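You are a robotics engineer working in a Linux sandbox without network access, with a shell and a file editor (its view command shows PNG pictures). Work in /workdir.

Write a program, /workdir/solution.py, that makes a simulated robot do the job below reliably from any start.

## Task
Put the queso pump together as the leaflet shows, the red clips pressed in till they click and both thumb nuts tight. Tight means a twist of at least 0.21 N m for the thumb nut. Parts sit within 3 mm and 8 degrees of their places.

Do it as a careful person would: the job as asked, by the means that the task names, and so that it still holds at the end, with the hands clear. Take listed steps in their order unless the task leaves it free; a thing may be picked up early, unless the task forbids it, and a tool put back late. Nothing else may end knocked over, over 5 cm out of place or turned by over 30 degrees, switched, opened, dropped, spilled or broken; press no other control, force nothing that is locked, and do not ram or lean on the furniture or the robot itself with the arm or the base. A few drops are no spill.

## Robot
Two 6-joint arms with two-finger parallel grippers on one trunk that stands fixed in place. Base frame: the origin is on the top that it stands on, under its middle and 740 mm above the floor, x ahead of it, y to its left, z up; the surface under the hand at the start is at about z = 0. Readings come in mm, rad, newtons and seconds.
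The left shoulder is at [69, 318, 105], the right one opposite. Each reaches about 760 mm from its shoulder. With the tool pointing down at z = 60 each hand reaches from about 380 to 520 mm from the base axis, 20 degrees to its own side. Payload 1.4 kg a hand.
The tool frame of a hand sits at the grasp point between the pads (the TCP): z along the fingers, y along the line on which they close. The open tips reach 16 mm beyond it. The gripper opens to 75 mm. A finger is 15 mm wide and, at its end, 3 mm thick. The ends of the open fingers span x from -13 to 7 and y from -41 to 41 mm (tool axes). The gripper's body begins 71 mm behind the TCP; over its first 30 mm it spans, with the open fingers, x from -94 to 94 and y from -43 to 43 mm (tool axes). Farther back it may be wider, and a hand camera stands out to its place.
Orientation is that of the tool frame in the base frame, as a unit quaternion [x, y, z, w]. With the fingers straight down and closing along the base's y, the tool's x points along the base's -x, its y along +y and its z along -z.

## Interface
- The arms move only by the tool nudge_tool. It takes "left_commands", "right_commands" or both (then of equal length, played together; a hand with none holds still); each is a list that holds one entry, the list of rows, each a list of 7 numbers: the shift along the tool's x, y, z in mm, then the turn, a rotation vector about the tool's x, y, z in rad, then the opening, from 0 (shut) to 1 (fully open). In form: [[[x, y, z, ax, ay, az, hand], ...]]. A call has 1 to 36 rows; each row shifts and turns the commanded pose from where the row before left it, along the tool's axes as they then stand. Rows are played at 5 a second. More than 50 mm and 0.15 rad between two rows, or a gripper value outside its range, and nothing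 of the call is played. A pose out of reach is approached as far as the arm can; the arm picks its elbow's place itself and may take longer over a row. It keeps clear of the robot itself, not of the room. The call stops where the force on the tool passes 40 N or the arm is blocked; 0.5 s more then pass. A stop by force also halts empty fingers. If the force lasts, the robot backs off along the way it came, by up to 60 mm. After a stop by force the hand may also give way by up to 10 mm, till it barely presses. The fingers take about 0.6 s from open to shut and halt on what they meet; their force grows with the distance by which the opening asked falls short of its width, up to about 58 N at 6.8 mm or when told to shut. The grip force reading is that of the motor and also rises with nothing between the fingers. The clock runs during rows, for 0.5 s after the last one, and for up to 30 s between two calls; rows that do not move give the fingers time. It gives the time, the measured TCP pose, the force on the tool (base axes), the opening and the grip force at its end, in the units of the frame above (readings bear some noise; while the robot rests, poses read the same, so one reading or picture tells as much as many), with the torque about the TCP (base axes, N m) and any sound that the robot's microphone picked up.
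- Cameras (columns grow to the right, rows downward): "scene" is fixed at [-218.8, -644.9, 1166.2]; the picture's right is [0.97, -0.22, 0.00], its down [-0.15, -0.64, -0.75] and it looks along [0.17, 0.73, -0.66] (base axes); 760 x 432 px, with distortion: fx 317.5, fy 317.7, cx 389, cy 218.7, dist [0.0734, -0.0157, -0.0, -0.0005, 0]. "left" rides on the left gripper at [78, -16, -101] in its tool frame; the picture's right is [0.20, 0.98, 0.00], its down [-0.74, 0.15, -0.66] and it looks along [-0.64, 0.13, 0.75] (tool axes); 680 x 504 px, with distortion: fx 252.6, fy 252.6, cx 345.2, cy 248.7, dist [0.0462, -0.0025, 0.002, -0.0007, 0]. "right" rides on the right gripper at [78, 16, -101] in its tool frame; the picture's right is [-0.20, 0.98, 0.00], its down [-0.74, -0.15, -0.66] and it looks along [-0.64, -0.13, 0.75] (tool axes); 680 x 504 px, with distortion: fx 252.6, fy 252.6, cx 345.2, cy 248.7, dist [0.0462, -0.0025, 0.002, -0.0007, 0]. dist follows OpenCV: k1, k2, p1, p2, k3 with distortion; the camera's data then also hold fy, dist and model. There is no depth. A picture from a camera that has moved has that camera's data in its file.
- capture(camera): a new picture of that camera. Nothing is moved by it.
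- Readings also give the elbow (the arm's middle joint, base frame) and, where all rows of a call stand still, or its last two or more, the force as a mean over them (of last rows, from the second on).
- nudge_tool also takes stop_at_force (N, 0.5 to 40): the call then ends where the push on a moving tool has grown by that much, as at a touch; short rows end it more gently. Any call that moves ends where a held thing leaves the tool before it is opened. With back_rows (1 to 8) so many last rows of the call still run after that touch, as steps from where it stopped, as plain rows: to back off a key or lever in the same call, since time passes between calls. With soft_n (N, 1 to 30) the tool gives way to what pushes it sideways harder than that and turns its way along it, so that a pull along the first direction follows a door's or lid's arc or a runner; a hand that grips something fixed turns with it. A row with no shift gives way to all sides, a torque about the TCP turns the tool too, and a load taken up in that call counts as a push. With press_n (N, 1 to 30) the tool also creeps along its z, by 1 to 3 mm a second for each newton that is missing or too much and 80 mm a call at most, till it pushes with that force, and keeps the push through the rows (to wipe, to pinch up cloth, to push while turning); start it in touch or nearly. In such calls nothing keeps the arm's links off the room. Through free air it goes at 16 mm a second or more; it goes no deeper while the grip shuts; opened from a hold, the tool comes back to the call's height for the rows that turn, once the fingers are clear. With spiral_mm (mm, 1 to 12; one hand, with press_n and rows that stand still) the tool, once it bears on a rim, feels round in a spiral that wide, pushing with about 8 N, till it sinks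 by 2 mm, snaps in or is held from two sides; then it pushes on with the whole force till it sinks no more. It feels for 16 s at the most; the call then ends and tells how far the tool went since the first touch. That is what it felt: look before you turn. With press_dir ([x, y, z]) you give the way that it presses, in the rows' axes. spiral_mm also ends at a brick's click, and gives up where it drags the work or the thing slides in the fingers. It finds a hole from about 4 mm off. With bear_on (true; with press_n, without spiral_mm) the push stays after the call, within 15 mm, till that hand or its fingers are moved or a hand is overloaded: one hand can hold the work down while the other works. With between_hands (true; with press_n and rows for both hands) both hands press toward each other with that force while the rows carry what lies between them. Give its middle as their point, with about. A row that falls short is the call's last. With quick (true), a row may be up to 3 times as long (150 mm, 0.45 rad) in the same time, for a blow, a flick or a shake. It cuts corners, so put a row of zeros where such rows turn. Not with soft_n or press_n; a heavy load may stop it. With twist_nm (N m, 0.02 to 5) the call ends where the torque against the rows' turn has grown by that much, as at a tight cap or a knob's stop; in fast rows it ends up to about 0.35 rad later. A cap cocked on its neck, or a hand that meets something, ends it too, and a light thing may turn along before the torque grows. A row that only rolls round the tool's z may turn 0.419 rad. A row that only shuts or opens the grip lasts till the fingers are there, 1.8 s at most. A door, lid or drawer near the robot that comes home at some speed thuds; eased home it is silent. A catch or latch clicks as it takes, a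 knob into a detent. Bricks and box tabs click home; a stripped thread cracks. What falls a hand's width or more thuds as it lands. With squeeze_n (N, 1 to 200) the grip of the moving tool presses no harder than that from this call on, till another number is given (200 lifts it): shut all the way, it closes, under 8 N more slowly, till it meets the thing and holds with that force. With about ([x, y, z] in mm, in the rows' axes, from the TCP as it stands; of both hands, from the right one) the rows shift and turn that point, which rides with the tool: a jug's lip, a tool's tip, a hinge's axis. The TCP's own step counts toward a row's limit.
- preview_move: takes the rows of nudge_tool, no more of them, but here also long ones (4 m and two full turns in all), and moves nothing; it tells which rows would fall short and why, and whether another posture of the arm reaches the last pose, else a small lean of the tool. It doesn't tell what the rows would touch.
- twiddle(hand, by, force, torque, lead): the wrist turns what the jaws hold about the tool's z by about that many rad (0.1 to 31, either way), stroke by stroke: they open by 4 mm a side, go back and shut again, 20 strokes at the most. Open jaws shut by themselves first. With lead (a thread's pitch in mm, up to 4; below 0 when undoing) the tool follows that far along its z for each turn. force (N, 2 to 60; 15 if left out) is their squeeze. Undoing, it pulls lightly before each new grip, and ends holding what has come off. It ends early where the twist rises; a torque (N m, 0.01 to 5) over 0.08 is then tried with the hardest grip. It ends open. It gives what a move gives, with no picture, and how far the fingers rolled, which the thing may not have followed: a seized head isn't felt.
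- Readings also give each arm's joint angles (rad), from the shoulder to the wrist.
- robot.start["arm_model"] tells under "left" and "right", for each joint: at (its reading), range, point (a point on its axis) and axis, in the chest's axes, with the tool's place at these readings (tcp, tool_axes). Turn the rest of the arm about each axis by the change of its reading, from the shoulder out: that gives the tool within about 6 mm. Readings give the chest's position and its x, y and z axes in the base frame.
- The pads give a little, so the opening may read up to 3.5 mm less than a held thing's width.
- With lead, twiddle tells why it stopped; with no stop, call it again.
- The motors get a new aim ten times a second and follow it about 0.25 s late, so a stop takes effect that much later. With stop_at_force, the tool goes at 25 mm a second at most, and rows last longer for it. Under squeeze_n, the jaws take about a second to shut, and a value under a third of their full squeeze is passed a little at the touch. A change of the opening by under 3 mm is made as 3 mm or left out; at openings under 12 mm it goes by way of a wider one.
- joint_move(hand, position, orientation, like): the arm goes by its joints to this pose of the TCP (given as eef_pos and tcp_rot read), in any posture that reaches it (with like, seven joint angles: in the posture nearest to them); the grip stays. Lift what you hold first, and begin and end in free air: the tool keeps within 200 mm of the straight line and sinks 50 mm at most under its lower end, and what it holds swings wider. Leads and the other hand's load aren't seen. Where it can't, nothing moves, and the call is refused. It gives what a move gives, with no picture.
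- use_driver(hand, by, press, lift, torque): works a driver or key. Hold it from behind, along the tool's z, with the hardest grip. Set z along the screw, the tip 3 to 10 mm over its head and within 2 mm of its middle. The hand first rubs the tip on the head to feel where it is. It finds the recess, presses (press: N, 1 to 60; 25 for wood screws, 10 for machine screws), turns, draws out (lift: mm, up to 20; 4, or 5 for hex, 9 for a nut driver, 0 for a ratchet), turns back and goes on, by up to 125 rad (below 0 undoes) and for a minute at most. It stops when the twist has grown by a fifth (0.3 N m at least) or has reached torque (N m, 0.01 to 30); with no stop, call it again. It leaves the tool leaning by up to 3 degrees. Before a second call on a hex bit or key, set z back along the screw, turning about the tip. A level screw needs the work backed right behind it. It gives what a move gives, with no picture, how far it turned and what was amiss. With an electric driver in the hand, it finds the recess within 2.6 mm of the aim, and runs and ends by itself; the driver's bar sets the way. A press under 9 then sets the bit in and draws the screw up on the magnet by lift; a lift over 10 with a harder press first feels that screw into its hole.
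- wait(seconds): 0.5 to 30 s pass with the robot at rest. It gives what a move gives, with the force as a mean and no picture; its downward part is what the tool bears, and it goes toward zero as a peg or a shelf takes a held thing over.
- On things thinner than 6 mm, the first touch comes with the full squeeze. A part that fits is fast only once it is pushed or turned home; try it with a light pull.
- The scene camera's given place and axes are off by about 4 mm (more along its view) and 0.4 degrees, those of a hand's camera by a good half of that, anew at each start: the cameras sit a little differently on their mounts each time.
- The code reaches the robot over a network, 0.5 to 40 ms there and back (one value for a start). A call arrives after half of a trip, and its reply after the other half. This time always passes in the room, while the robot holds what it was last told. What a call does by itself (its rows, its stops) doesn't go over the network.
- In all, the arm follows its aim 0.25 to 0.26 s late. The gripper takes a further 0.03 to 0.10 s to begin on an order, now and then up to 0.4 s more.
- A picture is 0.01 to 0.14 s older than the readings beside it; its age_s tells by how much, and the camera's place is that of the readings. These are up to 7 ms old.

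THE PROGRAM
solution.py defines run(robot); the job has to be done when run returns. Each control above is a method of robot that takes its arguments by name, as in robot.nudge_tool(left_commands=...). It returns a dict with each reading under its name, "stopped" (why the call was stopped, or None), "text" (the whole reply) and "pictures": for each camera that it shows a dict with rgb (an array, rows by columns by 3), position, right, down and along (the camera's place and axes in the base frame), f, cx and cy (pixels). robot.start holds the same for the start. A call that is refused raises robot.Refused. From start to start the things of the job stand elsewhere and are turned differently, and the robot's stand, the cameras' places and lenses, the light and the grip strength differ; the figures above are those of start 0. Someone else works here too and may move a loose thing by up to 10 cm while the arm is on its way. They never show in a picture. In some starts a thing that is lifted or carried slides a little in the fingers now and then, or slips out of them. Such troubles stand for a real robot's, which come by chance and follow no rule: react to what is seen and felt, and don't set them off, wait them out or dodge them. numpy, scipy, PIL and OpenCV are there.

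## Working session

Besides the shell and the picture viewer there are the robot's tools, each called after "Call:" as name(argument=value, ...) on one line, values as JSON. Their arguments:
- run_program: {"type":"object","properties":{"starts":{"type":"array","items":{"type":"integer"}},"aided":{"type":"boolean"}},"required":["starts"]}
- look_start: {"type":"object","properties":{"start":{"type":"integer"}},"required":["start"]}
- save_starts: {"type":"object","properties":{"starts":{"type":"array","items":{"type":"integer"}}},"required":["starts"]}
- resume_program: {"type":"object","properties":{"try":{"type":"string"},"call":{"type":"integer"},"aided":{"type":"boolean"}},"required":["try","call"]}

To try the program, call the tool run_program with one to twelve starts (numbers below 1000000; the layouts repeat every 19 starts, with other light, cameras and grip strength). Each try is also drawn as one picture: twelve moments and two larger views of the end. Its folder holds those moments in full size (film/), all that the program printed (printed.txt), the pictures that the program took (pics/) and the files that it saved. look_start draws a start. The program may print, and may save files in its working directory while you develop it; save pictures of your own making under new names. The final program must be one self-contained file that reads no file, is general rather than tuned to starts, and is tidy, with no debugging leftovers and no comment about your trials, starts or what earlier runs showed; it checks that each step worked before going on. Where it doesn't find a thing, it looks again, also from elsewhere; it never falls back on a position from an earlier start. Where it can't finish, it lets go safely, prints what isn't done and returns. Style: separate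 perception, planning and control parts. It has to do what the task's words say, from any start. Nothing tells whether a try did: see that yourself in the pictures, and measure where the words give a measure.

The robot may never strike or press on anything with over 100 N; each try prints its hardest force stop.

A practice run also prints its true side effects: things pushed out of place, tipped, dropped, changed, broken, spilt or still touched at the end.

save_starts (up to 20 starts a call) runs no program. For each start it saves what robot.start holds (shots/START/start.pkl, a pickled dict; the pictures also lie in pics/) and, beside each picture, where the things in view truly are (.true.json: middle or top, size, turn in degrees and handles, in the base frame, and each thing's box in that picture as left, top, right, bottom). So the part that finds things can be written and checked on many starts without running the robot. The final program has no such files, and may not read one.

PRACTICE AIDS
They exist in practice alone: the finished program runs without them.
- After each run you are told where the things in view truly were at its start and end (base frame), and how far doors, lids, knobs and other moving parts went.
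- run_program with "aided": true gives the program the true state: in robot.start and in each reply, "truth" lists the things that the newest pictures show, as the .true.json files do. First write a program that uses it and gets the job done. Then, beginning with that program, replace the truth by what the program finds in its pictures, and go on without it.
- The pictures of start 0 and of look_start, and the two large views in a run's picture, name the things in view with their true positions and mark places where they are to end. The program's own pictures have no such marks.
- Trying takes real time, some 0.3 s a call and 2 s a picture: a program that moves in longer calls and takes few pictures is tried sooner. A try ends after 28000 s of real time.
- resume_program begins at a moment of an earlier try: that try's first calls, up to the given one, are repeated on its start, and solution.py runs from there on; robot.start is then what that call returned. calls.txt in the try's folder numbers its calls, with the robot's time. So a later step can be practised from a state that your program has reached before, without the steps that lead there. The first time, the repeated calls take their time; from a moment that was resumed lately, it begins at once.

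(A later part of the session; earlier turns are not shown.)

```bash
cd /workdir && cat src/40_picture.py src/42_housing.py
```

```text
# ----------------------------------------------------------------------------------------------
# Perception: pictures and edges
# ----------------------------------------------------------------------------------------------

def stated_pose(shot):
    """The pose of a camera as the robot states it."""
    pose = shift(shot['position'])
    left, _, right = np.linalg.svd(np.array([shot['right'], shot['down'], shot['along']], float).T)
    pose[:3, :3] = left @ right
    return pose


class Picture:
    """A picture with its lens; one from a hand also keeps the readings of that moment."""

    DIRECTIONS = 8

    def __init__(self, shot, arm=None, motors=None, heading=None, opening=None):
        self.rgb = np.asarray(shot['rgb'])
        self.size = np.array(self.rgb.shape[1::-1])
        self.focus = np.array([shot['f'], shot.get('fy', shot['f'])], float)
        self.centre = np.array([shot['cx'], shot['cy']], float)
        self.distortion = np.array(shot.get('dist', np.zeros(5)), float)
        self.stated = stated_pose(shot)
        self.arm, self.motors, self.heading, self.opening = arm, motors, heading, opening
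        self.place_camera()

    def place_camera(self):
        """Works out the camera's pose from the arm's calibration as it now stands."""
        self.pose = self.stated
        if self.arm:
            self.tool = self.arm.tool(self.motors + self.arm.slip(self.motors, self.heading))
            self.pose = self.tool @ self.arm.camera
        self.from_world = inverse(self.pose)

    @property
    def eye(self):
        return place_of(self.pose)

    def pixels(self, points):
        """Where points show; those behind the camera fall far outside the picture."""
        local = apply(self.from_world, points)
        flat = local[..., :2] / np.maximum(local[..., 2:], 0.01)
        x, y = np.moveaxis(np.clip(flat, -3, 3), -1, 0)
        k1, k2, p1, p2, k3 = self.distortion
        r2 = np.minimum(x * x + y * y, 4)
        gain = 1 + r2 * (k1 + r2 * (k2 + r2 * k3))
        bent = np.stack([x * gain + 2 * p1 * x * y + p2 * (r2 + 2 * x * x),
                         y * gain + 2 * p2 * x * y + p1 * (r2 + 2 * y * y)], axis=-1)
        return np.clip(flat, -9, 9) * self.focus + (bent - np.clip(flat, -3, 3)) * self.focus + self.centre

    def shows(self, points, screens=()):
        """Whether points lie in the picture, hidden neither by the hand nor by (body, pose) screens."""
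        pixels = self.pixels(points)
        shown = ((pixels > 3) & (pixels < self.size - 4)).all(-1)
        screens = [(body, pose, 0.0) for body, pose in screens]
        if self.arm:
            screens.append((hand_body(round(self.opening)), self.tool, 0.8))
        for body, pose, grown in screens:
            back = inverse(pose)
            shown[shown] = ~body.hides(apply(back, points[shown]), apply(back, self.eye), grown)
        return shown

    def sample(self, pixels, image=None, smooth=cv2.INTER_LINEAR):
        """An image's values at a two-dimensional array of pixel places."""
        image = self.rgb if image is None else image
        return cv2.remap(image, pixels.astype('f4'), None, smooth, borderMode=cv2.BORDER_REPLICATE).astype('f4')

    def edges_of(self, body, pose, screens=()):
        """A body's edge points in view: their places, pixels, normals and lengths in the picture."""
        points, pieces = body.edges(apply(inverse(pose), self.eye))
        points, pieces = apply(pose, points), pieces @ pose[:3, :3].T
        shown = self.shows(points, screens)
        points, pixels = points[shown], self.pixels(points[shown])
        along = (self.pixels(points + pieces[shown] / 10) - pixels) * 10
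        return points, pixels, unit(along)[:, ::-1] * (-1, 1), norm(along, axis=1)

    def nearest_edges(self, pixels, normals, span):
        """How far along each normal the likeliest edge within a span lies, and how clear it is."""
        offsets = np.arange(-span - 1, span + 1.01, 0.5)
        line = pixels[:, None] + offsets[:, None] * normals[:, None]
        aside = (normals[:, ::-1] * (-1, 1))[:, None]
        left, middle, right = (self.sample(line + k * aside, smooth=cv2.INTER_CUBIC) for k in (-1, 0, 1))
        profile = (left + middle + right) / 3
        across = norm(profile[:, 2:] - profile[:, :-2], axis=2)
        lengthwise = norm(left - right, axis=2)[:, 2:-2] / 2
        before, here, after = across[:, :-2], across[:, 1:-1], across[:, 2:]
        contrast = (here - 0.8 * lengthwise - 1.5) / (4 + 0.06 * profile[:, 2:-2].mean(2))
        clarity = np.where((here >= before) & (here >= after), np.maximum(contrast, 0), 0)
        best = (np.sqrt(clarity) * np.exp(-0.5 * (offsets[2:-2] / (0.55 * span)) ** 2)).argmax(1)
        before, here, after, clarity = (a[np.arange(len(best)), best] for a in (before, here, after, clarity))
        between_samples = 0.25 * (before - after) / np.minimum(before - 2 * here + after, -1e-6)
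        return offsets[2:-2][best] + np.clip(between_samples, -0.3, 0.3), np.minimum(clarity, 1)

    def edge_maps(self, low, high):
        """For each direction, how much each pixel of a window looks like an edge across it."""
        grid = np.stack(np.meshgrid(np.arange(low[0], high[0]), np.arange(low[1], high[1])), -1)
        window = cv2.GaussianBlur(self.sample(grid), (0, 0), 0.7)
        gx, gy = (cv2.Sobel(window, -1, *order, scale=1 / 8) for order in ((1, 0), (0, 1)))
        xx, xy, yy = ((a * b).sum(2) for a, b in ((gx, gx), (gx, gy), (gy, gy)))
        slopes = np.array([np.sqrt(np.maximum(xx * c * c + 2 * xy * c * s + yy * s * s, 0))
                           for c, s in ring(1, around(self.DIRECTIONS) / 2)], 'f4')
        clear = np.maximum(slopes - np.roll(slopes, self.DIRECTIONS // 2, 0) - 1, 0)
        return np.tanh(clear / (5 + 0.09 * window.mean(2)))

    def direction_of(self, normals):
        angles = np.arctan2(normals[..., 1], normals[..., 0])
        return np.round(angles / np.pi * self.DIRECTIONS).astype(int) % self.DIRECTIONS


@dataclass
class Fit:
    """A body's pose as pictures give it, and the share of its edges that they bear out."""
    pose: np.ndarray
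    support: float = 0.0
    length: float = 0.0
    information: np.ndarray = None


def fit_edges(body, pose, pictures, spread, spans=(4, 3, 2, 2), screens=(), axes=np.eye(4), prior=None):
    """Moves a body till its edges lie on those of the pictures.

    spread says how far it may turn about and shift along the given axes from the prior pose.
    Several pictures may each be off by a little, as their cameras are not placed exactly.
    """
    prior = pose if prior is None else prior
    count = len(pictures)
    to_axes = np.kron(np.eye(2), axes[:3, :3].T) / np.asarray(spread, float)[:, None]
    stiffness = np.eye(6 + 2 * count) * (1.0 if count > 1 else 1e6)
    stiffness[:6, :6] = to_axes.T @ to_axes
    nudges = np.zeros((count, 2))
    for span in spans:
        middle, rates, misses, clarity, lengths = apply(pose, body.middle), [], [], [], []
        for index, picture in enumerate(pictures):
            points, pixels, normals, length = picture.edges_of(body, pose, screens)
            if len(points):
                miss, clear = picture.nearest_edges(pixels + nudges[index], normals, span)
                local = apply(picture.from_world, points)
                slope = np.c_[normals, -np.sum(normals * local[:, :2], 1) / local[:, 2]]
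                slope = (slope * picture.focus[0] / local[:, 2:]) @ picture.pose[:3, :3].T
                rate = np.c_[np.cross(points - middle, slope), slope, np.zeros((len(points), 2 * count))]
                rate[:, 6 + 2 * index:8 + 2 * index] = normals
                rates.append(rate), misses.append(miss), clarity.append(clear), lengths.append(length)
        if not rates:
            return Fit(pose)
        rates, misses, clarity, lengths = map(np.concatenate, (rates, misses, clarity, lengths))
        strain = np.r_[step_between(prior, pose, body.middle), nudges.ravel()]
        step = np.zeros(len(strain))
        for _ in range(4):
            agreement = 1 / (1 + ((misses - rates @ step) / (0.25 * span)) ** 2)
            weights = clarity * agreement ** 2 * np.minimum(lengths / 3, 1) / (0.15 * span) ** 2
            information = rates.T @ (rates * weights[:, None])
            step = np.linalg.solve(information + stiffness, rates.T @ (weights * misses) - stiffness @ strain)
        pose, nudges = moved(pose, step[:6], middle), nudges + step[6:].reshape(-1, 2)
    borne_out = clarity * np.exp(-0.5 * ((misses - rates @ step) / 0.7) ** 2)
    return Fit(pose, lengths @ borne_out / lengths.sum(), lengths.sum(), information[:6, :6])


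def slide_onto_edges(body, pose, picture, reach, screens=()):
    """A body's pose, swung about the camera by up to reach pixels to where its edges match best."""
    points, pixels, normals, lengths = picture.edges_of(body, pose, screens)
    if len(points) < 10:
        return pose
    low = pixels.min(0).astype(int) - reach - 1
    maps = picture.edge_maps(low, pixels.max(0).astype(int) + reach + 3)
    size = 2 * reach + 1
    scores = np.zeros((size, size))
    for (x, y), direction, length in zip(np.round(pixels - low).astype(int) - reach, picture.direction_of(normals), lengths):
        scores += length * maps[direction, y:y + size, x:x + size]
    offset = np.array(np.unravel_index(scores.argmax(), scores.shape))[::-1] - reach
    local = apply(picture.from_world, points.mean(0))
    swing = turn_between(unit(local), unit(local + np.r_[offset / picture.focus, 0] * local[2]))
    return picture.pose @ swing @ picture.from_world @ pose


class Grid:
    """Cells on a level plane, onto which pictures are laid out as seen from above."""

    def __init__(self, low, high, cell):
        self.low, self.cell = np.asarray(low, float), cell
        self.places = np.stack(np.meshgrid(*(np.arange(a, b, cell) for a, b in zip(low, high)), indexing='ij'), -1)

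    def lay_out(self, picture, height, screens=()):
        """The colours that a picture shows for the cells at a height, and where it shows any."""
        points = np.dstack([self.places, np.broadcast_to(height, self.places.shape[:2])])
        shown = picture.shows(points.reshape(-1, 3), screens).reshape(points.shape[:2])
        toward = picture.eye - points
        return picture.sample(picture.pixels(points)), shown & (toward[..., 2] > 0.4 * norm(toward, axis=2))

    def stamp(self, outlines, radius):
        """A square pattern of cells around the origin, 1 within the convex outlines."""
        half = int(radius / self.cell)
        pattern = np.zeros((2 * half + 1, 2 * half + 1), 'f4')
        for outline in outlines:
            cells = np.round((outline[:, ::-1] / self.cell + half) * 16).astype('i4')
            cv2.fillConvexPoly(pattern, cv2.convexHull(cells), 1, shift=4)
        return pattern

    def best_match(self, values, pattern, yaws):
        """The score and the level pose with which a pattern matches the cells' values best."""
        best = (-np.inf, None)
        for yaw in yaws:
            spin = cv2.getRotationMatrix2D((len(pattern) // 2,) * 2, yaw / DEG, 1)
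            scores = cv2.filter2D(values, -1, cv2.warpAffine(pattern, spin, pattern.shape), borderType=cv2.BORDER_CONSTANT)
            if scores.max() > best[0]:
                cell = np.unravel_index(scores.argmax(), scores.shape)
                best = (scores.max(), shift((*self.places[cell], 0)) @ turn(Z, yaw))
        return best
# ----------------------------------------------------------------------------------------------
# Perception: the board and the housing, and the arms' calibration on them
# ----------------------------------------------------------------------------------------------

FREE = (0.15, 0.15, 0.15, 30, 30, 30)
LEVEL = (1e-3, 1e-3, 0.2, 30, 30, 0.1)
FIXED = (1e-3, 1e-3, 1e-3, 0.1, 0.1, 0.1)
WORK_AREA = ((30, -560), (560, 780))


def is_brown(colours):
    red, green, blue = np.moveaxis(colours + 4, -1, 0)
    return (red > 1.3 * blue) & (red > 1.14 * green) & (red < 1.7 * green) & (green > 1.08 * blue)


def search_board(pictures):
    """The board's pose, from where brown gives way to other colours; None if nowhere."""
    grid = Grid(np.subtract(WORK_AREA[0], (0, 60)), WORK_AREA[1], 4.0)
    votes, views = 0.0, 0.5
    for picture in pictures:
        colours, shown = grid.lay_out(picture, BOARD_TOP)
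        votes, views = votes + np.where(is_brown(colours), 1, -1) * shown, views + shown
    rims = [grid.stamp([rectangle(-out, 330, -330 - out, 330 + out)], 490) for out in (-30, 0, 30)]
    pattern = 2 * rims[1] - rims[0] - rims[2]
    score, near_edge = grid.best_match((votes / views).astype('f4'), pattern, np.arange(-14, 15) * DEG)
    return near_edge @ shift(270 * X) if score > 0.15 * np.abs(pattern).sum() else None


def sight(body, guess, picture, reach, screens=()):
    """A large body's fit in one picture near a guessed pose, or None if it doesn't show clearly."""
    start = slide_onto_edges(body, guess, picture, reach, screens) if reach else guess
    spans = (8, 6, 4, 3, 2, 2) if reach > 12 else (4, 3, 2, 2)
    fit = fit_edges(body, start, [picture], FREE if reach else np.divide(FREE, 10), spans, screens)
    return fit if fit.support > 0.6 and fit.length > 350 else None


def search_housing(pictures, board):
    """Looks all over the board for the bright rim of the race; gives the best picture and fit."""
    grid = Grid(place_of(board)[:2] - (330, 380), place_of(board)[:2] + (130, 380), 3.0)
    rim = grid.stamp([solid[:, :2] for solid in HOUSING.solids if solid[:, 2].max() == RACE_TOP], 125)
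    rim = cv2.GaussianBlur(rim, (0, 0), 0.7) - cv2.GaussianBlur(rim, (0, 0), 2.5)
    matches = []
    for picture in pictures:
        colours, shown = grid.lay_out(picture, BOARD_TOP + RACE_TOP)
        light = np.log(colours[..., 2] + 10)
        ridges = np.clip((light - cv2.GaussianBlur(light, (0, 0), 3)) / 0.2, -1, 1) * shown
        matches.append((*grid.best_match(ridges.astype('f4'), rim, around(60)), picture))
    matches.sort(key=lambda match: -match[0])
    found = [(picture, sight(HOUSING, shift(BOARD_TOP * Z) @ pose, picture, 14)) for _, pose, picture in matches[:6]]
    found = [(picture, fit) for picture, fit in found if fit and fit.support > 0.75]
    return max(found, key=lambda pair: pair[1].support * pair[1].length ** 0.2, default=(None, None))


class Calibration:
    """Fits an arm's errors, and the poses of some landmarks, to that arm's sightings of them."""

    UNEXPLAINED = np.diag(np.r_[np.full(3, 0.09 * DEG), np.full(3, 0.3)] ** 2)

    def __init__(self, arm):
        self.arm = arm
        self.poses, self.guesses, self.spreads = {}, {}, {}
        self.sightings = []

    def landmark(self, body, pose, spread):
        self.poses[body], self.guesses[body], self.spreads[body] = pose, pose, spread

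    def add(self, body, picture, fit):
        to_camera = np.kron(np.eye(2), picture.from_world[:3, :3])
        doubt = to_camera @ np.linalg.inv(fit.information + 1e-4 * np.eye(6)) @ to_camera.T
        point = apply(inverse(fit.pose) @ picture.pose, 200 * Z)
        lever = np.eye(6)
        lever[3:, :3] = np.cross(np.eye(3), (picture.from_world @ fit.pose)[:3, :3] @ (point - body.middle)).T
        whiten = np.linalg.cholesky(np.linalg.inv(4 * lever @ doubt @ lever.T + self.UNEXPLAINED)).T
        self.sightings.append((body, picture, picture.from_world @ fit.pose, point, whiten))

    def misses(self, unknowns):
        """What the sightings leave unexplained with these errors and steps of the landmarks."""
        self.arm.errors, steps = np.split(unknowns, [len(self.arm.USUAL)])
        for (body, guess), step in zip(self.guesses.items(), steps.reshape(-1, 6)):
            self.poses[body] = moved(guess, step, place_of(guess))
        bodies, pictures, seen, points, whiten = zip(*self.sightings)
        motors, headings = np.array([p.motors for p in pictures]), np.array([p.heading for p in pictures])
        cameras = self.arm.tool(motors + self.arm.slip(motors, headings)) @ self.arm.camera
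        expected = inverse(cameras) @ np.array([self.poses[body] for body in bodies])
        misses = step_between(seen @ shift(points), expected @ shift(points), np.zeros(3))
        return (np.array(whiten) @ misses[..., None])[..., 0]

    def solve(self):
        steps = [step_between(guess, self.poses[body], np.zeros(3)) for body, guess in self.guesses.items()]
        unknowns = np.concatenate([self.arm.errors, *steps])
        usual = np.r_[self.arm.USUAL, np.zeros(6 * len(steps))]
        spread = np.concatenate([self.arm.SPREAD, *self.spreads.values()])
        for attempt in range(3):
            misses = self.misses(unknowns)
            trust = 1 / np.sqrt(1 + np.sum(misses ** 2, 1, keepdims=True) / 16) if attempt else 1.0
            rates = np.array([(trust * (self.misses(unknowns + 1e-3 * probe) - misses) / 1e-3).ravel()
                              for probe in np.diag(spread)]).T
            pull = rates.T @ (trust * misses).ravel() + (unknowns - usual) / spread
            unknowns = unknowns - spread * np.linalg.solve(rates.T @ rates + np.eye(len(spread)), pull)
        self.misses(unknowns)

    def pictures_of(self, wanted):
        return [picture for body, picture, *_ in self.sightings if body is wanted]

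    def use_housing(self, pictures):
        """Adds each picture that shows the housing, those nearest to a known posture first."""
        waiting = [picture for picture in pictures if picture not in self.pictures_of(HOUSING)]
        while waiting:
            known = np.array([picture.motors for picture in self.pictures_of(HOUSING)])
            picture = min(waiting, key=lambda other: norm(known - other.motors, axis=1).min())
            waiting.remove(picture)
            picture.place_camera()
            fit = sight(HOUSING, self.poses[HOUSING], picture, 30 if len(known) < 6 else 12)
            if fit:
                self.add(HOUSING, picture, fit)
                self.solve()
        for picture in pictures:
            picture.place_camera()

    def use_board(self, pictures, screens):
        """Adds the board's edges as each picture shows them."""
        self.sightings = [sighting for sighting in self.sightings if sighting[0] is not BOARD]
        for picture in pictures:
            fit = sight(BOARD, self.poses[BOARD], picture, 0, screens)
            if fit:
                self.add(BOARD, picture, fit)
        self.solve()
        for picture in pictures:
            picture.place_camera()
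```

```bash
cd /workdir && cat src/50_terrain.py src/70_control.py
```

```text
# ----------------------------------------------------------------------------------------------
# Planning: free space and paths
# ----------------------------------------------------------------------------------------------

class Terrain:
    """The height of everything that a hand must stay above, on a grid of 1 mm."""

    CORNER = np.array([-250.0, -950.0])
    CELLS = (1100, 1900)

    def __init__(self, level=0.0):
        self.heights = np.full(self.CELLS, level, 'f4')
        self.widened = {}

    def add(self, body, pose):
        for corners in body.solids:
            corners = apply(pose, corners)
            self.add_prism(corners[:, :2], corners[:, 2].max())

    def add_disc(self, centre, radius, top):
        self.add_prism(ring(radius, around(16), centre[:2]), top)

    def add_prism(self, corners, top):
        cells = corners - self.CORNER - 0.5
        low = np.clip(cells.min(0).astype(int) - 1, 0, self.CELLS)
        high = np.clip(cells.max(0).astype(int) + 3, 0, self.CELLS)
        window = self.heights[low[0]:high[0], low[1]:high[1]]
        if window.size:
            outline = cv2.convexHull(np.round((cells - low)[:, ::-1] * 16).astype('i4'))
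            np.maximum(window, cv2.fillConvexPoly(np.zeros_like(window), outline, float(top), shift=4), out=window)

    def height_near(self, points, radius):
        """The greatest height within a radius of each point."""
        cell = 1 if radius < 5 else 2 if radius < 14 else 5
        if radius not in self.widened:
            pooled = cv2.dilate(self.heights, np.ones((cell, cell)), anchor=(0, 0))[::cell, ::cell]
            size = 2 * round(radius / cell) + 1
            self.widened[radius] = cv2.dilate(pooled, cv2.getStructuringElement(cv2.MORPH_ELLIPSE, (size, size)))
        heights = self.widened[radius]
        rows, columns = (np.clip(((points[..., axis] - self.CORNER[axis]) / cell).astype('i4'), 0, size - 1)
                         for axis, size in enumerate(heights.shape))
        return heights[rows, columns]

    def clears(self, points, beside, above):
        """Whether all points of each set keep these gaps."""
        return (points[..., 2] > self.height_near(points, beside) + above).all(-1)


@lru_cache(maxsize=None)
def hand_points(side, opening):
    """Points on a hand: close together on the ends of the fingers, farther apart on the rest."""
    ends = fingers_body(opening, FINGER[:4]).skin(3.0)
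    rest = hand_body(opening, FINGER[3:])
    camera = Body()
    lens = np.array([78, -16 if side == 'left' else 16, -101])
    housing = np.vstack([lifted(rectangle(-21, 21, -21, 21), z) for z in (0, -23)])
    camera.solid(apply(shift(lens) @ turn(Y, -40 * DEG), housing), lifted(rectangle(0, 6, -20, 20), -110))
    return ends.astype('f4'), np.vstack([rest.skin(12.0), camera.skin(12.0)]).astype('f4')


class Navigator:
    """Tells for one arm which postures are free, and finds paths between them."""

    TRANSIT = 14
    RISE = 10.0

    def __init__(self, model, terrain):
        self.model, self.terrain = model, terrain

    def free(self, joints, opening, gap, above=None, load=None):
        """For each posture, whether the hand and the points of its load keep a gap to all else."""
        above = gap if above is None else above
        frames = [(self.model.foot @ frame).astype('f4') for frame in link_frames(joints)]
        wrist = np.stack([apply(frames[2], (150, 0, 40)), place_of(frames[3]), place_of(frames[4]),
                          apply(frames[4], (0, 0, 55))], axis=1)
        ends, rest = hand_points(self.model.side, round(opening))
        free = self.terrain.clears(wrist, 50, 45)
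        for points, beside, over in ((rest, gap + 6, above + 2), (ends, gap, above), (load, gap + 2, above)):
            if points is not None and free.any():
                turns = np.swapaxes(frames[6][free, :3, :3], 1, 2)
                points = points.astype('f4') @ turns + frames[6][free, None, :3, 3]
                free[free] = self.terrain.clears(points, beside, over)
        if free.any():
            on_upper_arm = apply(inverse(frames[1][free]) @ frames[6][free], rest[::3])
            on_upper_arm[..., 2] -= np.clip(on_upper_arm[..., 2], 0, LINKS[2, 2])
            free[free] = norm(on_upper_arm, axis=-1).min(-1) > 55
        return free

    def in_reach(self, joints, room=0.05):
        """Whether postures keep off the joints' limits, and the wrist off the arm's own axis."""
        with np.errstate(invalid='ignore'):
            pitches = np.cumsum(joints[..., 1:4], -1)
            out = (LINKS[1, 0] + LINKS[2, 2] * np.sin(pitches[..., 0]) + LINKS[3, 0] * np.cos(pitches[..., 1])
                   + LINKS[3, 2] * np.sin(pitches[..., 1]) + LINKS[4, 0] * np.cos(pitches[..., 2]))
            return (self.model.room(joints) > room) & (out > 45) & (joints[..., 2] > -1.05)

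    def ascent(self, joints, opening, load):
        """Postures that lead straight up from one until there is room to travel."""
        path = [joints]
        while len(path) < 30 and not self.free(path[-1][None], opening, self.TRANSIT, load=load)[0]:
            tool = self.model.tool(path[-1])
            higher = self.model.solve(shift(self.RISE * way_up(tool)) @ tool)
            path.append(higher if self.in_reach(higher, 0.02) else self.model.raised(path[-1], self.RISE))
        return path

    def passable(self, path, opening, load):
        postures = between(np.array(path), 0.04)
        return (self.model.room(postures) > 0).all() and self.free(postures, opening, self.TRANSIT - 4, load=load).all()

    def route(self, start, goal, opening, load=None):
        """A path of postures that rises from the start and comes straight down on the goal."""
        up, down = self.ascent(start, opening, load), self.ascent(goal, opening, load)
        for vias in self.detours(up[-1], down[-1]):
            if self.passable([up[-1], *vias, down[-1]], opening, load):
                return np.array(up + vias + down[::-1])
        raise Setback('no free path for the ' + self.model.side + ' arm')

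    def detours(self, start, goal):
        """Ever longer ways round whatever lies between two postures."""
        yield []
        for height in (25, 50, 80, 120, 170):
            first, middle, last = (self.model.raised(q, height) for q in (start, (start + goal) / 2, goal))
            yield from ([middle], [first], [last], [first, last], [first, middle, last])
        chance = np.random.default_rng(0)
        for _ in range(300):
            aloft = np.array([0, -0.3, 0.2, 1.1, 0, 0]) + chance.normal(0, 0.3, 6)
            first, last = (np.r_[q[0], aloft[1:5], q[5]] for q in (start, goal))
            lift = chance.uniform(0, 80)
            yield [self.model.raised(start, lift), first, last, self.model.raised(goal, lift)]


def way_up(tools):
    """The steepest direction in which fingers can leave what lies between them."""
    closing = tools[..., :3, 1]
    return unit(Z - closing * closing[..., 2:])


def between(path, step):
    """A path of postures with more of them put in, so that no joint moves by more than a step."""
    lengths = np.r_[0, np.cumsum(np.abs(np.diff(path, axis=0)).max(1))]
    return along(path, lengths, np.union1d(lengths, np.arange(0, lengths[-1], step)))


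def along(path, lengths, stations):
    return np.column_stack([np.interp(stations, lengths, angles) for angles in path.T])
# ----------------------------------------------------------------------------------------------
# Control
# ----------------------------------------------------------------------------------------------

class Arm:
    """Drives one arm along true joint angles, making up for its errors and its friction."""

    LAG = np.array([4.0, 8.5, 8.0, 9.5, 9.0, 7.5]) * 1e-3      # behind the command, from friction
    DRAG = np.array([0, 0, 0, 0.09, 0.09, 0.09])               # s that the wrist trails the rest
    ROW_TIME, MOST_ROWS = 0.2, 36

    def __init__(self, robot, side):
        self.robot, self.side = robot, side
        start = robot.start
        tool = shift(start[side + '_eef_pos'])
        tool[:3, :3] = Rotation.from_quat(start[side + '_tcp_rot']).as_matrix()
        mount = inverse(tool) @ stated_pose(start['pictures'][side])
        self.model = ArmModel(side, start['arm_model'][side]['range'], mount)
        self.opening = FULL_OPENING
        self.read(start)
        self.trust_reading()

    def read(self, reply):
        """Takes the motors' angles from a reply, sharpened by the finer reading of the TCP."""
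        angles = np.array(reply[self.side + '_joint angles'])[READ_JOINTS]
        angles = (angles - UPRIGHT_READING) * MIRROR[self.side]
        miss = reply[self.side + '_eef_pos'] - FOOT[self.side] - place_of(link_frames(angles)[6])
        rates = jacobian(angles)[3:]
        self.motors = angles + np.linalg.solve(rates.T @ rates + 170 ** 2 * np.eye(6), rates.T @ miss)
        self.width = reply[self.side + '_gripper_width']
        self.force = np.array(reply[self.side + '_wrist_force'])
        self.reply = reply

    def trust_reading(self):
        """Takes the arm to be commanded to where it is."""
        self.command = self.motors.copy()
        self.aim, self.aimed_heading = self.joints, np.zeros(6)

    @property
    def heading(self):
        return np.clip((self.command - self.motors) / self.LAG, -1, 1)

    @property
    def joints(self):
        return self.motors + self.model.slip(self.motors, self.heading)

    @property
    def tool(self):
        return self.model.tool(self.joints)

    def picture(self):
        shot = self.robot.capture(camera=self.side)['pictures'][self.side]
        return Picture(shot, self.model, self.motors, self.heading, self.width)

    def send(self, rows, **options):
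        self.read(self.robot.nudge_tool(**{self.side + '_commands': [rows]}, **options))
        return self.reply['stopped'] or ('fell short' if 'out of reach' in self.reply['text'] else None)

    def rows_to(self, commands):
        """The rows that take the commanded pose through these postures."""
        tools = link_frames(np.vstack([self.command, commands]))[6]
        rows = []
        for step in inverse(tools[:-1]) @ tools[1:]:
            count = int(max(norm(place_of(step)) / 49, norm(turn_of(step)) / 0.148)) + 1
            part = turn_of(step) / count
            for index in range(count):
                by = apply(turn(part, -index), place_of(step) / count)
                rows.append([*map(float, by), *map(float, part), self.opening / FULL_OPENING])
        return rows

    def commands_for(self, postures, lead):
        """Motor commands that bring the true angles through postures, one in each row's time."""
        steps = np.diff(np.vstack([self.aim, postures]), axis=0)
        headings = []
        for step in steps:
            self.aimed_heading = np.clip(self.aimed_heading + step / 0.003, -1, 1)
            headings.append(self.aimed_heading)
        self.aim, headings = postures[-1], np.array(headings)
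        commands = postures - self.model.slip(postures - self.model.errors[:6], headings) + self.LAG * headings
        return commands + lead * self.DRAG * np.vstack([steps[1:], np.zeros(6)]) / self.ROW_TIME

    def play(self, postures, lead=False, rest=0):
        """Goes through postures, one to a row, then rests for some rows."""
        commands = self.commands_for(np.array(postures), lead)
        commands = np.vstack([commands] + [commands[-1]] * rest)
        rows = self.rows_to(np.clip(commands, self.model.low + 0.004, self.model.high - 0.004))
        self.command = np.clip(commands[-1], self.model.low + 0.004, self.model.high - 0.004)
        for first in range(0, len(rows), self.MOST_ROWS):
            trouble = self.send(rows[first:first + self.MOST_ROWS])
            if trouble:
                self.find_command()
                raise Setback(f'the {self.side} arm was stopped: {trouble}')

    def follow(self, path, speed=1.0, rest=0):
        """Goes along a path, easing in and out; speed is a share of the greatest."""
        path = between(np.vstack([self.aim, path]), 0.03)
        if len(path) > 1:
            tools = link_frames(path)[6]
            steps = inverse(tools[:-1]) @ tools[1:]
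            rows = np.max([norm(place_of(steps), axis=1) / 42, norm(turn_of(steps), axis=1) / 0.125,
                           np.abs(np.diff(path, axis=0)).max(1) / 0.17], axis=0) / speed
            lengths = np.r_[0, np.cumsum(rows)]
            count = np.arange(1, int(lengths[-1]) + 4)
            paces = np.minimum(np.minimum(count, count[::-1]) / 3, 1)
            path = along(path, lengths, np.cumsum(paces) / paces.sum() * lengths[-1])
        self.play(path, rest=rest)

    def find_command(self):
        """After a stop the command is unknown: rises a little and sets it anew."""
        rise = link_frames(self.motors)[6][2, :3] * 6
        self.send([[*map(float, rise), 0, 0, 0, self.opening / FULL_OPENING]] * 3)
        self.anchor()

    def anchor(self):
        """Commands the arm to where it is read to be."""
        here = self.motors
        tool = shift(FOOT[self.side]) @ link_frames(here)[6]
        try:
            self.read(self.robot.joint_move(
                hand=self.side, position=place_of(tool).tolist(),
                orientation=Rotation.from_matrix(tool[:3, :3]).as_quat().tolist(),
                like=[float(angle) for angle in self.reply[self.side + '_joint angles']]))
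        except self.robot.Refused:
            pass
        self.trust_reading()
        self.command = here

    def grip(self, opening, squeeze=None):
        """Opens the fingers to a width or, with a squeeze in N, shuts them on what lies between."""
        self.opening = float(np.clip(opening, 0, FULL_OPENING))
        self.send(self.rows_to([self.command] * 2), **({'squeeze_n': squeeze} if squeeze else {}))
```

```bash
cd /workdir && cat dev/data.py dev/t_cal.py dev/h_collect.py dev/rec.py dev/fake.py dev/mont.py; ls runs; ls /tmp/cal*.pkl
```

```text
import sys; sys.path.insert(0,'/workdir/dev')
import pump as P; from pump import *; import pickle,glob,time,rec
from mont import mont,up,gam,flip
np.set_printoptions(precision=2,suppress=True,linewidth=190)
RUNS={int(d.split('start')[1]):d for d in glob.glob('/workdir/runs/00[78]_start*')}
def load(n):
    raw=pickle.load(open(RUNS[n]+'/pics.pkl','rb')); st=pickle.load(open(f'/workdir/shots/{n}/start.pkl','rb'))
    class R: start=st
    arms={s:Arm(R,s).model for s in ('left','right')}; pics=[]
    for d in raw:
        p=Picture.__new__(Picture); p.__dict__.update(d); p.arm=arms[d['arm']]; p.place_camera(); pics.append(p)
    return arms,pics,st
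def truth(n):
    out=[]
    for name,kw,r in rec.load(RUNS[n]+'/rec.pkl'):
        t=r.get('truth') or []; t=t if isinstance(t,list) else t['things']
        for a in t:
            if 'centre' in a and not any(a['name']==b['name'] and norm(np.subtract(a['centre'],b['centre']))<4 for b in out): out.append(a)
    return out
def draw(pic,items,crop=None,size=None,g=.7):
    im=gam(np.ascontiguousarray(pic.rgb[:,:,::-1]),g); U=[pic.edges_of(b,T)[1] for b,T in items]; A=np.vstack(U+[np.zeros((0,2))])
    lo=np.zeros(2,int); f=1
    if crop is not None and len(A):
        c=(A.min(0)+A.max(0))/2; h=(A.max(0)-A.min(0)).max()/2+crop; lo=np.maximum(c-h,0).astype(int); hi=(c+h).astype(int); im=im[lo[1]:hi[1],lo[0]:hi[0]]
    if size: f=size/max(im.shape[:2]); im=up(im,f)
    for a,b in (A-lo+.5)*f-.5: cv2.circle(im,(int(a*16),int(b*16)),11,(0,255,0),-1,cv2.LINE_AA,4)
    return flip(im)
from data import *
ims=[]
for n in sorted(RUNS):
    arms,pics,st=load(n); t=time.time(); H=None
    B=search_board([Picture(st['pictures']['scene'])]); B0=B; tr=truth(n); bt=[t for t in tr if 'board' in t['name']][0]
    for side in sorted(arms,key=lambda s:abs(FOOT[s][1]-B[1,3])):
        ps=[p for p in pics if p.arm.side==side]
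        if not ps: continue
        c=Calibration(arms[side])
        pic,fit=search_housing([p for p in ps if p.tag=='fan'],B)
        if pic is None: print(n,side,'NOT FOUND'); pic,fit=search_housing([p for p in ps if p.tag!='fan'],B)
        if H is None: c.landmark(HOUSING,shift((*place_of(fit.pose)[:2],12))@turn(Z,yaw_of(fit.pose)),LEVEL)
        else: c.landmark(HOUSING,H,FIXED)
        c.add(HOUSING,pic,fit); c.solve(); c.use_housing(ps); e0=arms[side].errors.copy()
        if H is None:
            B=search_board(ps); L=B@shift((71,0,12)); sc=[(HOUSING,c.poses[HOUSING]),(LEAFLET,L)]; B1=B
            f=fit_edges(BOARD,B,ps,LEVEL,(6,4,3,2),sc); B=f.pose; c.landmark(BOARD,B,LEVEL)
            if (np.abs(apply(inverse(B)@c.poses[HOUSING],HOUSING.corners))[:,:2]>(270,330)).any(): c.spreads[HOUSING]=(.03,.03,.2,30,30,3)
        else: c.landmark(BOARD,B,FIXED)
        for k in range(2): c.use_board(ps,sc)
        H=c.poses[HOUSING]; B=c.poses[BOARD]; e=arms[side].errors
        fl=fit_edges(LEAFLET,B@shift((71,0,12)),ps,LEVEL,(8,5,3,2),sc[:1])
        m=c.misses(np.r_[e,np.concatenate([step_between(g,c.poses[b],np.zeros(3)) for b,g in c.guesses.items()])]); ih=len(c.pictures_of(HOUSING))
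        print(n,side,ih,len(m)-ih,f'{f.support:.2f}','H',place_of(H),H[:2,2]/DEG,'B',place_of(B0)[:2]-bt['centre'][:2],place_of(B1)[:2]-place_of(B)[:2],place_of(B)[:2]-bt['centre'][:2],'tilt',e0[6:8]/DEG,e[6:8]/DEG,'chi',norm(m[:ih],axis=1).mean().round(1),norm(m[ih:],axis=1).mean().round(1),'L',place_of(inverse(B)@fl.pose)[:2],f'{fl.support:.2f} {time.time()-t:.1f}s')
    pickle.dump((H,B,fl.pose,{s:arms[s].errors for s in arms}),open(f'/tmp/cal{n}.pkl','wb'))
    if n in (0,): ims+=[draw(p,[(BOARD,B),(HOUSING,H),(LEAFLET,fl.pose)]) for p in pics[1:10:4]]
mont(ims,3)
import sys,pickle,time; sys.path.insert(0,'/workdir/dev')
from rec import Rec
def run(robot):
    robot=Rec(robot); t0=time.time()
    tr=robot.start['truth']
    pickle.dump(tr,open('truth.pkl','wb'))
    things=tr if isinstance(tr,list) else tr['things']
    hp=np.array([t for t in things if 'housing' in t['name']][0]['centre'],float)
    arms={s:Arm(robot,s) for s in ('left','right')}; pics=[]
    def terrain(side):
        t=Terrain(135); t.add(LEAFLET,shift((495,350 if hp[1]>200 else 0,12))); t.add(LEAFLET,shift((495,350 if hp[1]>200 else -50,12)))
        t.add_disc(np.zeros(2),40,700); t.add_disc(np.array([272,(350 if hp[1]>200 else -50)-497]),110,150)
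        o=arms['left' if side=='right' else 'right']
        for f in link_frames(o.joints): t.add_disc(place_of(f)+o.model.foot,70,500)
        return t
    sides=['left'] if hp[1]>200 else ['left','right']
    for side in sides:
        a=arms[side]; nav=Navigator(a.model,terrain(side))
        a.follow(nav.ascent(a.aim,75,None)); a.anchor()
        by=350 if hp[1]>200 else -50 if hp[1]<0 else 50
        lo,hi=np.clip([np.arctan2(by-330-FOOT[side][1],130),np.arctan2(by+330-FOOT[side][1],130)],-65*DEG,65*DEG)
        n=int(np.ceil((hi-lo)/(33*DEG)))+1; az=np.linspace(lo,hi,n)
        if abs(a.aim[0]-hi)<abs(a.aim[0]-lo): az=az[::-1]
        for roll,azs in ((1,az),(-1,az[::-1])):
            for z in azs:
                T=shift(a.model.foot)@turn(Z,z)@shift((240,0,200))@turn(Y,-14*DEG)@turn(Z,roll*np.pi/2)@DOWN
                q=a.model.solve(T)
                if not(nav.in_reach(q) and nav.free(q[None],75,14)[0]): print('skip',side,roll,z); continue
                a.follow(nav.route(a.aim,q,75),rest=2); p=a.picture(); p.tag='fan'; pics.append(p)
        cand=[]
        for yaw in around(12):
            for ty in (-35,-20,-5,10,25):
                for tx in (-25,0,25):
                    for d in (190,250):
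                        R=turn(Z,yaw)@turn(Y,ty*DEG)@turn(X,tx*DEG)@DOWN
                        cand.append(shift(np.r_[hp[:2],85])@R@shift(-place_of(a.model.mount)-d*np.array([-np.sin(.26),0,np.cos(.26)])))
        Q=a.model.solve(np.array(cand)); Q=Q[nav.in_reach(Q,.08)]; Q=Q[nav.free(Q,75,14)]
        w=np.array([2,2,2,2,2,.7]); ch=[a.aim]
        for i in range(9): ch.append(Q[np.min([norm((Q-c)*w,axis=1) for c in ch],0).argmax()])
        ch=ch[1:]
        while ch:
            q=ch.pop(int(np.argmin([np.abs(c-a.aim).max() for c in ch])))
            try: a.follow(nav.route(a.aim,q,75),rest=2)
            except Setback as e: print(e); continue
            p=a.picture(); p.tag='ring'; p.aim=a.aim; p.command=a.command; pics.append(p)
        q=np.array([0.7 if side=='left' else -0.7,-0.55,0.55,1.1,0,0]); a.follow(nav.route(a.aim,q,75))
    pickle.dump([dict(p.__dict__,arm=p.arm.side) for p in pics],open('pics.pkl','wb'))
    print(len(pics),'pictures; sim',a.reply['time'],'real',time.time()-t0,'waited',robot.wait_time)
"""development: records every call and reply"""
import pickle,time,os
class Rec:
    def __init__(s,robot):
        s.r=robot; s.start=robot.start; s.Refused=robot.Refused; s.calls=[]; s.f=open('rec.pkl','wb'); pickle.dump(('start',{},robot.start),s.f); s.t0=time.time(); s.n=0
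    def __getattr__(s,name):
        fn=getattr(s.r,name)
        def call(**kw):
            t=time.time(); s.n+=1
            try: r=fn(**kw)
            except s.Refused as e:
                pickle.dump((name,kw,('refused',str(e))),s.f); s.f.flush(); raise
            s.__dict__['wait_time']=s.__dict__.get('wait_time',0)+time.time()-t
            pickle.dump((name,kw,r),s.f); s.f.flush(); return r
        return call
def load(path):
    out=[]
    with open(path,'rb') as f:
        while True:
            try: out.append(pickle.load(f))
            except EOFError: return out
"""development: a stand-in robot without contacts or pictures"""
import pickle,json,numpy as np
import pump as P
class Fake:
    class Refused(Exception): pass
    def __init__(s,n):
        s.start=pickle.load(open(f'/workdir/shots/{n}/start.pkl','rb')); s.start['truth']=json.load(open(f'/workdir/shots/{n}/pics/000_scene.true.json'))['things']
        s.q={d:(np.array(s.start[d+'_joint angles'])[P.READ_JOINTS]-P.UPRIGHT_READING)*P.MIRROR[d] for d in ('left','right')}; s.t=0; s.w={'left':75,'right':75}
    def reply(s):
        r=dict(stopped=None,text='',time=s.t)
        for d,q in s.q.items():
            r[d+'_joint angles']=np.insert(q*P.MIRROR[d]+P.UPRIGHT_READING,2,0); r[d+'_eef_pos']=P.place_of(P.link_frames(q)[6])+P.FOOT[d]; r[d+'_gripper_width']=s.w[d]; r[d+'_wrist_force']=np.zeros(3)
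        return r
    def nudge_tool(s,left_commands=None,right_commands=None,**kw):
        d='left' if left_commands else 'right'; rows=(left_commands or right_commands)[0]; T=P.link_frames(s.q[d])[6]; assert len(rows)<=36
        for r in rows:
            assert np.linalg.norm(r[:3])<=50 and np.linalg.norm(r[3:6])<=.15
            T=T@P.shift(r[:3])@P.turn(r[3:6]); s.w[d]=r[6]*75
        s.q[d]=P.joints_for(T); s.t+=.2*len(rows)+.5; return s.reply()
    def joint_move(s,**kw): return s.reply()
    def capture(s,camera): return s.start
import cv2,numpy as np,pickle,sys
def mont(ims,cols,out='/workdir/v.png'):
    h=max(i.shape[0] for i in ims); w=max(i.shape[1] for i in ims)
    ims=[cv2.copyMakeBorder(i,0,h-i.shape[0],0,w-i.shape[1],cv2.BORDER_CONSTANT) for i in ims]
    while len(ims)%cols: ims.append(np.zeros_like(ims[0]))
    cv2.imwrite(out,np.vstack([np.hstack(ims[i:i+cols]) for i in range(0,len(ims),cols)]))
def up(im,f): return cv2.resize(im,None,fx=f,fy=f,interpolation=cv2.INTER_CUBIC)
def bgr(pic): return np.ascontiguousarray(pic['rgb'][:,:,::-1])
def flip(im): return cv2.rotate(im,cv2.ROTATE_180)
def gam(im,g=0.6): return (255*(im/255.)**g).astype(np.uint8)
def snaps(run,name=None): return [e for e in pickle.load(open(f'/workdir/runs/{run}/log.pkl','rb')) if e['kind']=='snap' and (name is None or e['name']==name)]
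def zoom(pic,x0,y0,x1,y1,f,g=0.7,grid=20):
    """crop of the 180-degree flipped picture, with ticks in flipped pixel coordinates"""
    im=up(gam(flip(bgr(pic)),g)[y0:y1,x0:x1],f)
    for x in range((x0//grid+1)*grid,x1,grid):
        X=int((x-x0+.5)*f); cv2.line(im,(X,0),(X,8),(0,255,255)); cv2.putText(im,str(x),(X-12,20),0,0.4,(0,255,255))
    for y in range((y0//grid+1)*grid,y1,grid):
        Y=int((y-y0+.5)*f); cv2.line(im,(0,Y),(8,Y),(0,255,255)); cv2.putText(im,str(y),(10,Y+4),0,0.4,(0,255,255))
    return im
002_start10
003_start11
004_start11
005_start11
006_start11
007_start0
007_start1
008_start10
008_start12
008_start16
008_start17
008_start2
008_start3
008_start4
008_start5
008_start6
008_start7
008_start8
008_start9
/tmp/cal0.pkl
/tmp/cal1.pkl
/tmp/cal10.pkl
/tmp/cal12.pkl
/tmp/cal16.pkl
/tmp/cal17.pkl
/tmp/cal2.pkl
/tmp/cal3.pkl
/tmp/cal4.pkl
/tmp/cal5.pkl
/tmp/cal6.pkl
/tmp/cal7.pkl
/tmp/cal8.pkl
/tmp/cal9.pkl
```

```bash
cd /workdir && head -c 5000 all_truth.txt; cat start0/pics/000_scene.true.json 2>/dev/null | head -c 2500; ls shots/0 shots/0/pics
```

```text
--- start 0
   pump housing [325.0, 350.0, 70.0] [172.0, 166.0, 116.0] yaw -90.0 tilt 0 [12.0, 128.0] []
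   bronze bush [160.0, 583.0, 13.0] [36.0, 34.0, 9.0] yaw 63.0 tilt 33 [-3.0, 30.0] []
   black rotor [311.0, 500.0, 29.0] [58.0, 58.0, 34.0] yaw -90.0 tilt 0 [12.0, 46.0] []
   white roller [249.0, 519.0, 22.0] [19.0, 18.0, 20.0] yaw -78.0 tilt 0 [12.0, 32.0] []
   white roller [147.0, 673.0, 9.0] [19.0, 18.0, 20.0] yaw 85.0 tilt 90 [0.0, 18.0] []
   white roller [145.0, 81.0, 10.0] [19.0, 18.0, 20.0] yaw 92.0 tilt 0 [0.0, 20.0] []
   white roller [388.0, 24.0, 22.0] [19.0, 18.0, 20.0] yaw 173.0 tilt 0 [12.0, 32.0] []
   blue retainer [256.0, 679.0, 22.0] [45.0, 45.0, 20.0] yaw -156.0 tilt 0 [12.0, 32.0] []
   pump tube [421.0, 572.0, 19.0] [93.0, 164.0, 14.0] yaw 0.0 tilt 0 [12.0, 26.0] []
   clear cover [411.0, 135.0, 35.0] [172.0, 120.0, 47.0] yaw -90.0 tilt 0 [12.0, 59.0] []
   red tube clip [157.0, 248.0, 14.0] [32.0, 12.0, 33.0] yaw -166.0 tilt 90 [0.0, 27.0] []
   red tube clip [252.0, 111.0, 18.0] [32.0, 12.0, 33.0] yaw 140.0 tilt 90 [12.0, 24.0] []
   thumb nut [180.0, 432.0, 21.0] [30.0, 30.0, 18.0] yaw 88.0 tilt 0 [12.0, 30.0] []
   thumb nut [280.0, -23.0, 9.0] [30.0, 30.0, 18.0] yaw -56.0 tilt 180 [0.0, 18.0] []
   loose red shirt [272.0, -147.0, 44.0] None yaw None tilt None None ['corners', 'top_z', 'own_corners', 'lies_open', 'neck']
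   brown prep board [436.0, 350.0, 6.0] [660.0, 540.0, 12.0] yaw -90.0 tilt 0 [0.0, 12.0] []
--- start 1
   pump housing [325.0, -50.0, 70.0] [172.0, 166.0, 116.0] yaw -90.0 tilt 0 [12.0, 128.0] []
   bronze bush [186.0, 276.0, 17.0] [36.0, 34.0, 9.0] yaw 147.0 tilt 0 [12.0, 21.0] []
   black rotor [250.0, 118.0, 29.0] [58.0, 58.0, 34.0] yaw 101.0 tilt 0 [12.0, 46.0] []
   white roller [478.0, 61.0, 22.0] [19.0, 18.0, 20.0] yaw 59.0 tilt 0 [12.0, 32.0] []
   white roller [191.0, 164.0, 22.0] [19.0, 18.0, 20.0] yaw -148.0 tilt 0 [12.0, 32.0] []
   white roller [180.0, -360.0, 22.0] [19.0, 18.0, 20.0] yaw -95.0 tilt 0 [12.0, 32.0] []
   white roller [315.0, -313.0, 22.0] [19.0, 18.0, 20.0] yaw -172.0 tilt 0 [12.0, 32.0] []
   blue retainer [314.0, 244.0, 22.0] [45.0, 45.0, 20.0] yaw -55.0 tilt 0 [12.0, 32.0] []
   pump tube [421.0, 172.0, 19.0] [93.0, 164.0, 14.0] yaw 0.0 tilt 0 [12.0, 26.0] []
   clear cover [411.0, -265.0, 35.0] [172.0, 120.0, 47.0] yaw -90.0 tilt 0 [12.0, 59.0] []
   red tube clip [79.0, -53.0, 6.0] [32.0, 12.0, 33.0] yaw 41.0 tilt 90 [0.0, 12.0] []
   red tube clip [285.0, -387.0, 15.0] [32.0, 12.0, 33.0] yaw 44.0 tilt 99 [0.0, 29.0] []
   thumb nut [183.0, -19.0, 21.0] [30.0, 30.0, 18.0] yaw -69.0 tilt 0 [12.0, 30.0] []
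   thumb nut [463.0, -90.0, 21.0] [30.0, 30.0, 18.0] yaw 62.0 tilt 0 [12.0, 30.0] []
   brown prep board [436.0, -50.0, 6.0] [660.0, 540.0, 12.0] yaw -90.0 tilt 0 [0.0, 12.0] []
   loose red shirt [272.0, -547.0, 44.0] None yaw None tilt None None ['corners', 'top_z', 'own_corners', 'lies_open', 'neck']
--- start 2
   pump housing [300.0, 279.0, 70.0] [172.0, 166.0, 116.0] yaw 79.0 tilt 0 [12.0, 128.0] []
   bronze bush [195.0, 684.0, 14.0] [36.0, 34.0, 9.0] yaw -166.0 tilt 36 [-2.0, 31.0] []
   black rotor [295.0, 534.0, 29.0] [58.0, 58.0, 34.0] yaw -91.0 tilt 0 [12.0, 46.0] []
   white roller [281.0, 617.0, 22.0] [19.0, 18.0, 20.0] yaw 34.0 tilt 0 [12.0, 32.0] []
   white roller [184.0, 582.0, 22.0] [19.0, 18.0, 20.0] yaw -72.0 tilt 0 [12.0, 32.0] []
   white roller [214.0, 44.0, 22.0] [19.0, 18.0, 20.0] yaw 2.0 tilt 0 [12.0, 32.0] []
   white roller [307.0, 133.0, 22.0] [19.0, 18.0, 20.0] yaw -94.0 tilt 0 [12.0, 32.0] []
   blue retainer [398.0, 687.0, 20.0] [45.0, 45.0, 20.0] yaw 52.0 tilt 23 [-1.0, 41.0] []
   pump tube [421.0, 552.0, 19.0] [93.0, 164.0, 14.0] yaw -6.0 tilt 0 [12.0, 26.0] []
   clear cover [398.0, 69.0, 35.0] [172.0, 120.0, 47.0] yaw -95.0 tilt 0 [12.0, 59.0] []
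   red tube clip [174.0, 180.0, 18.0] [32.0, 12.0, 33.0] yaw -137.0 tilt 90 [12.0, 24.0] []
   red tube clip [428.0, 298.0, 18.0] [32.0, 12.0, 33.0] yaw -89.0 tilt 90 [12.0, 24.0] []
   thumb nut [140.0, 228.0, 9.0] [30.0, 30.0, 18.0] yaw -102.0 tilt 0 [0.0, 18.0] []
   thumb nut [272.0, -17.0, 9.0] [30.0, 30.0, 18.0] yaw -45.0 tilt 180 [0.0, 18.0] []
   brown prep board [436.0, 350.0, 6.0] [660.0, 540.0, 12.0] yaw -90.0 tilt 0 [0.0, 12.0] []
   queso pump leaflet [603.0, 350.0, 145.0] [420.0, 193.0, 265.0] yaw -90.0 tilt 0 [12.0, 277.0] []
--- start 3
   pump housing [309.0, 355.0, 70.0] [172.0, 166.0, 116.0] yaw -88.0 tilt 0 [12.0, 128.0] []
   bronze bush [165.0, 571.0, 17.0] [36.0, 34.0, 9.0] yaw 81.0 tilt 0 [12.0, 21.0] []
   black rotor [256.0, 661.0, 29.0] [58.0, 58.0, 34.0] yaw 9.0 tilt 0 [12.0, 46.0] []
   white roller [458.0, 467.0, 22.0] [19.0, 18.0, 20.0] yaw 37.0 tilt 0 [12.0, 32.0] []
   white roller [350.0, 505.0, 22.0] [19.0, 18.0, 20.0] yaw -39.0 tilt 0 [12.0, 32.0] []
   white roller [191.0, -5.0, 9.0] [19.0, 18.0, 20.0] yaw -2.0 tilt 90 [-3.0, 21.0] []
   white roller [272.0, 30.0, 22.0] [19.0, 18.0, 20.0] yaw 117.0 tilt 0 [shots/0:
pics
start.pkl

shots/0/pics:
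000_left.json
000_left.png
000_left.true.json
000_right.json
000_right.png
000_right.true.json
000_scene.json
000_scene.png
000_scene.true.json
```

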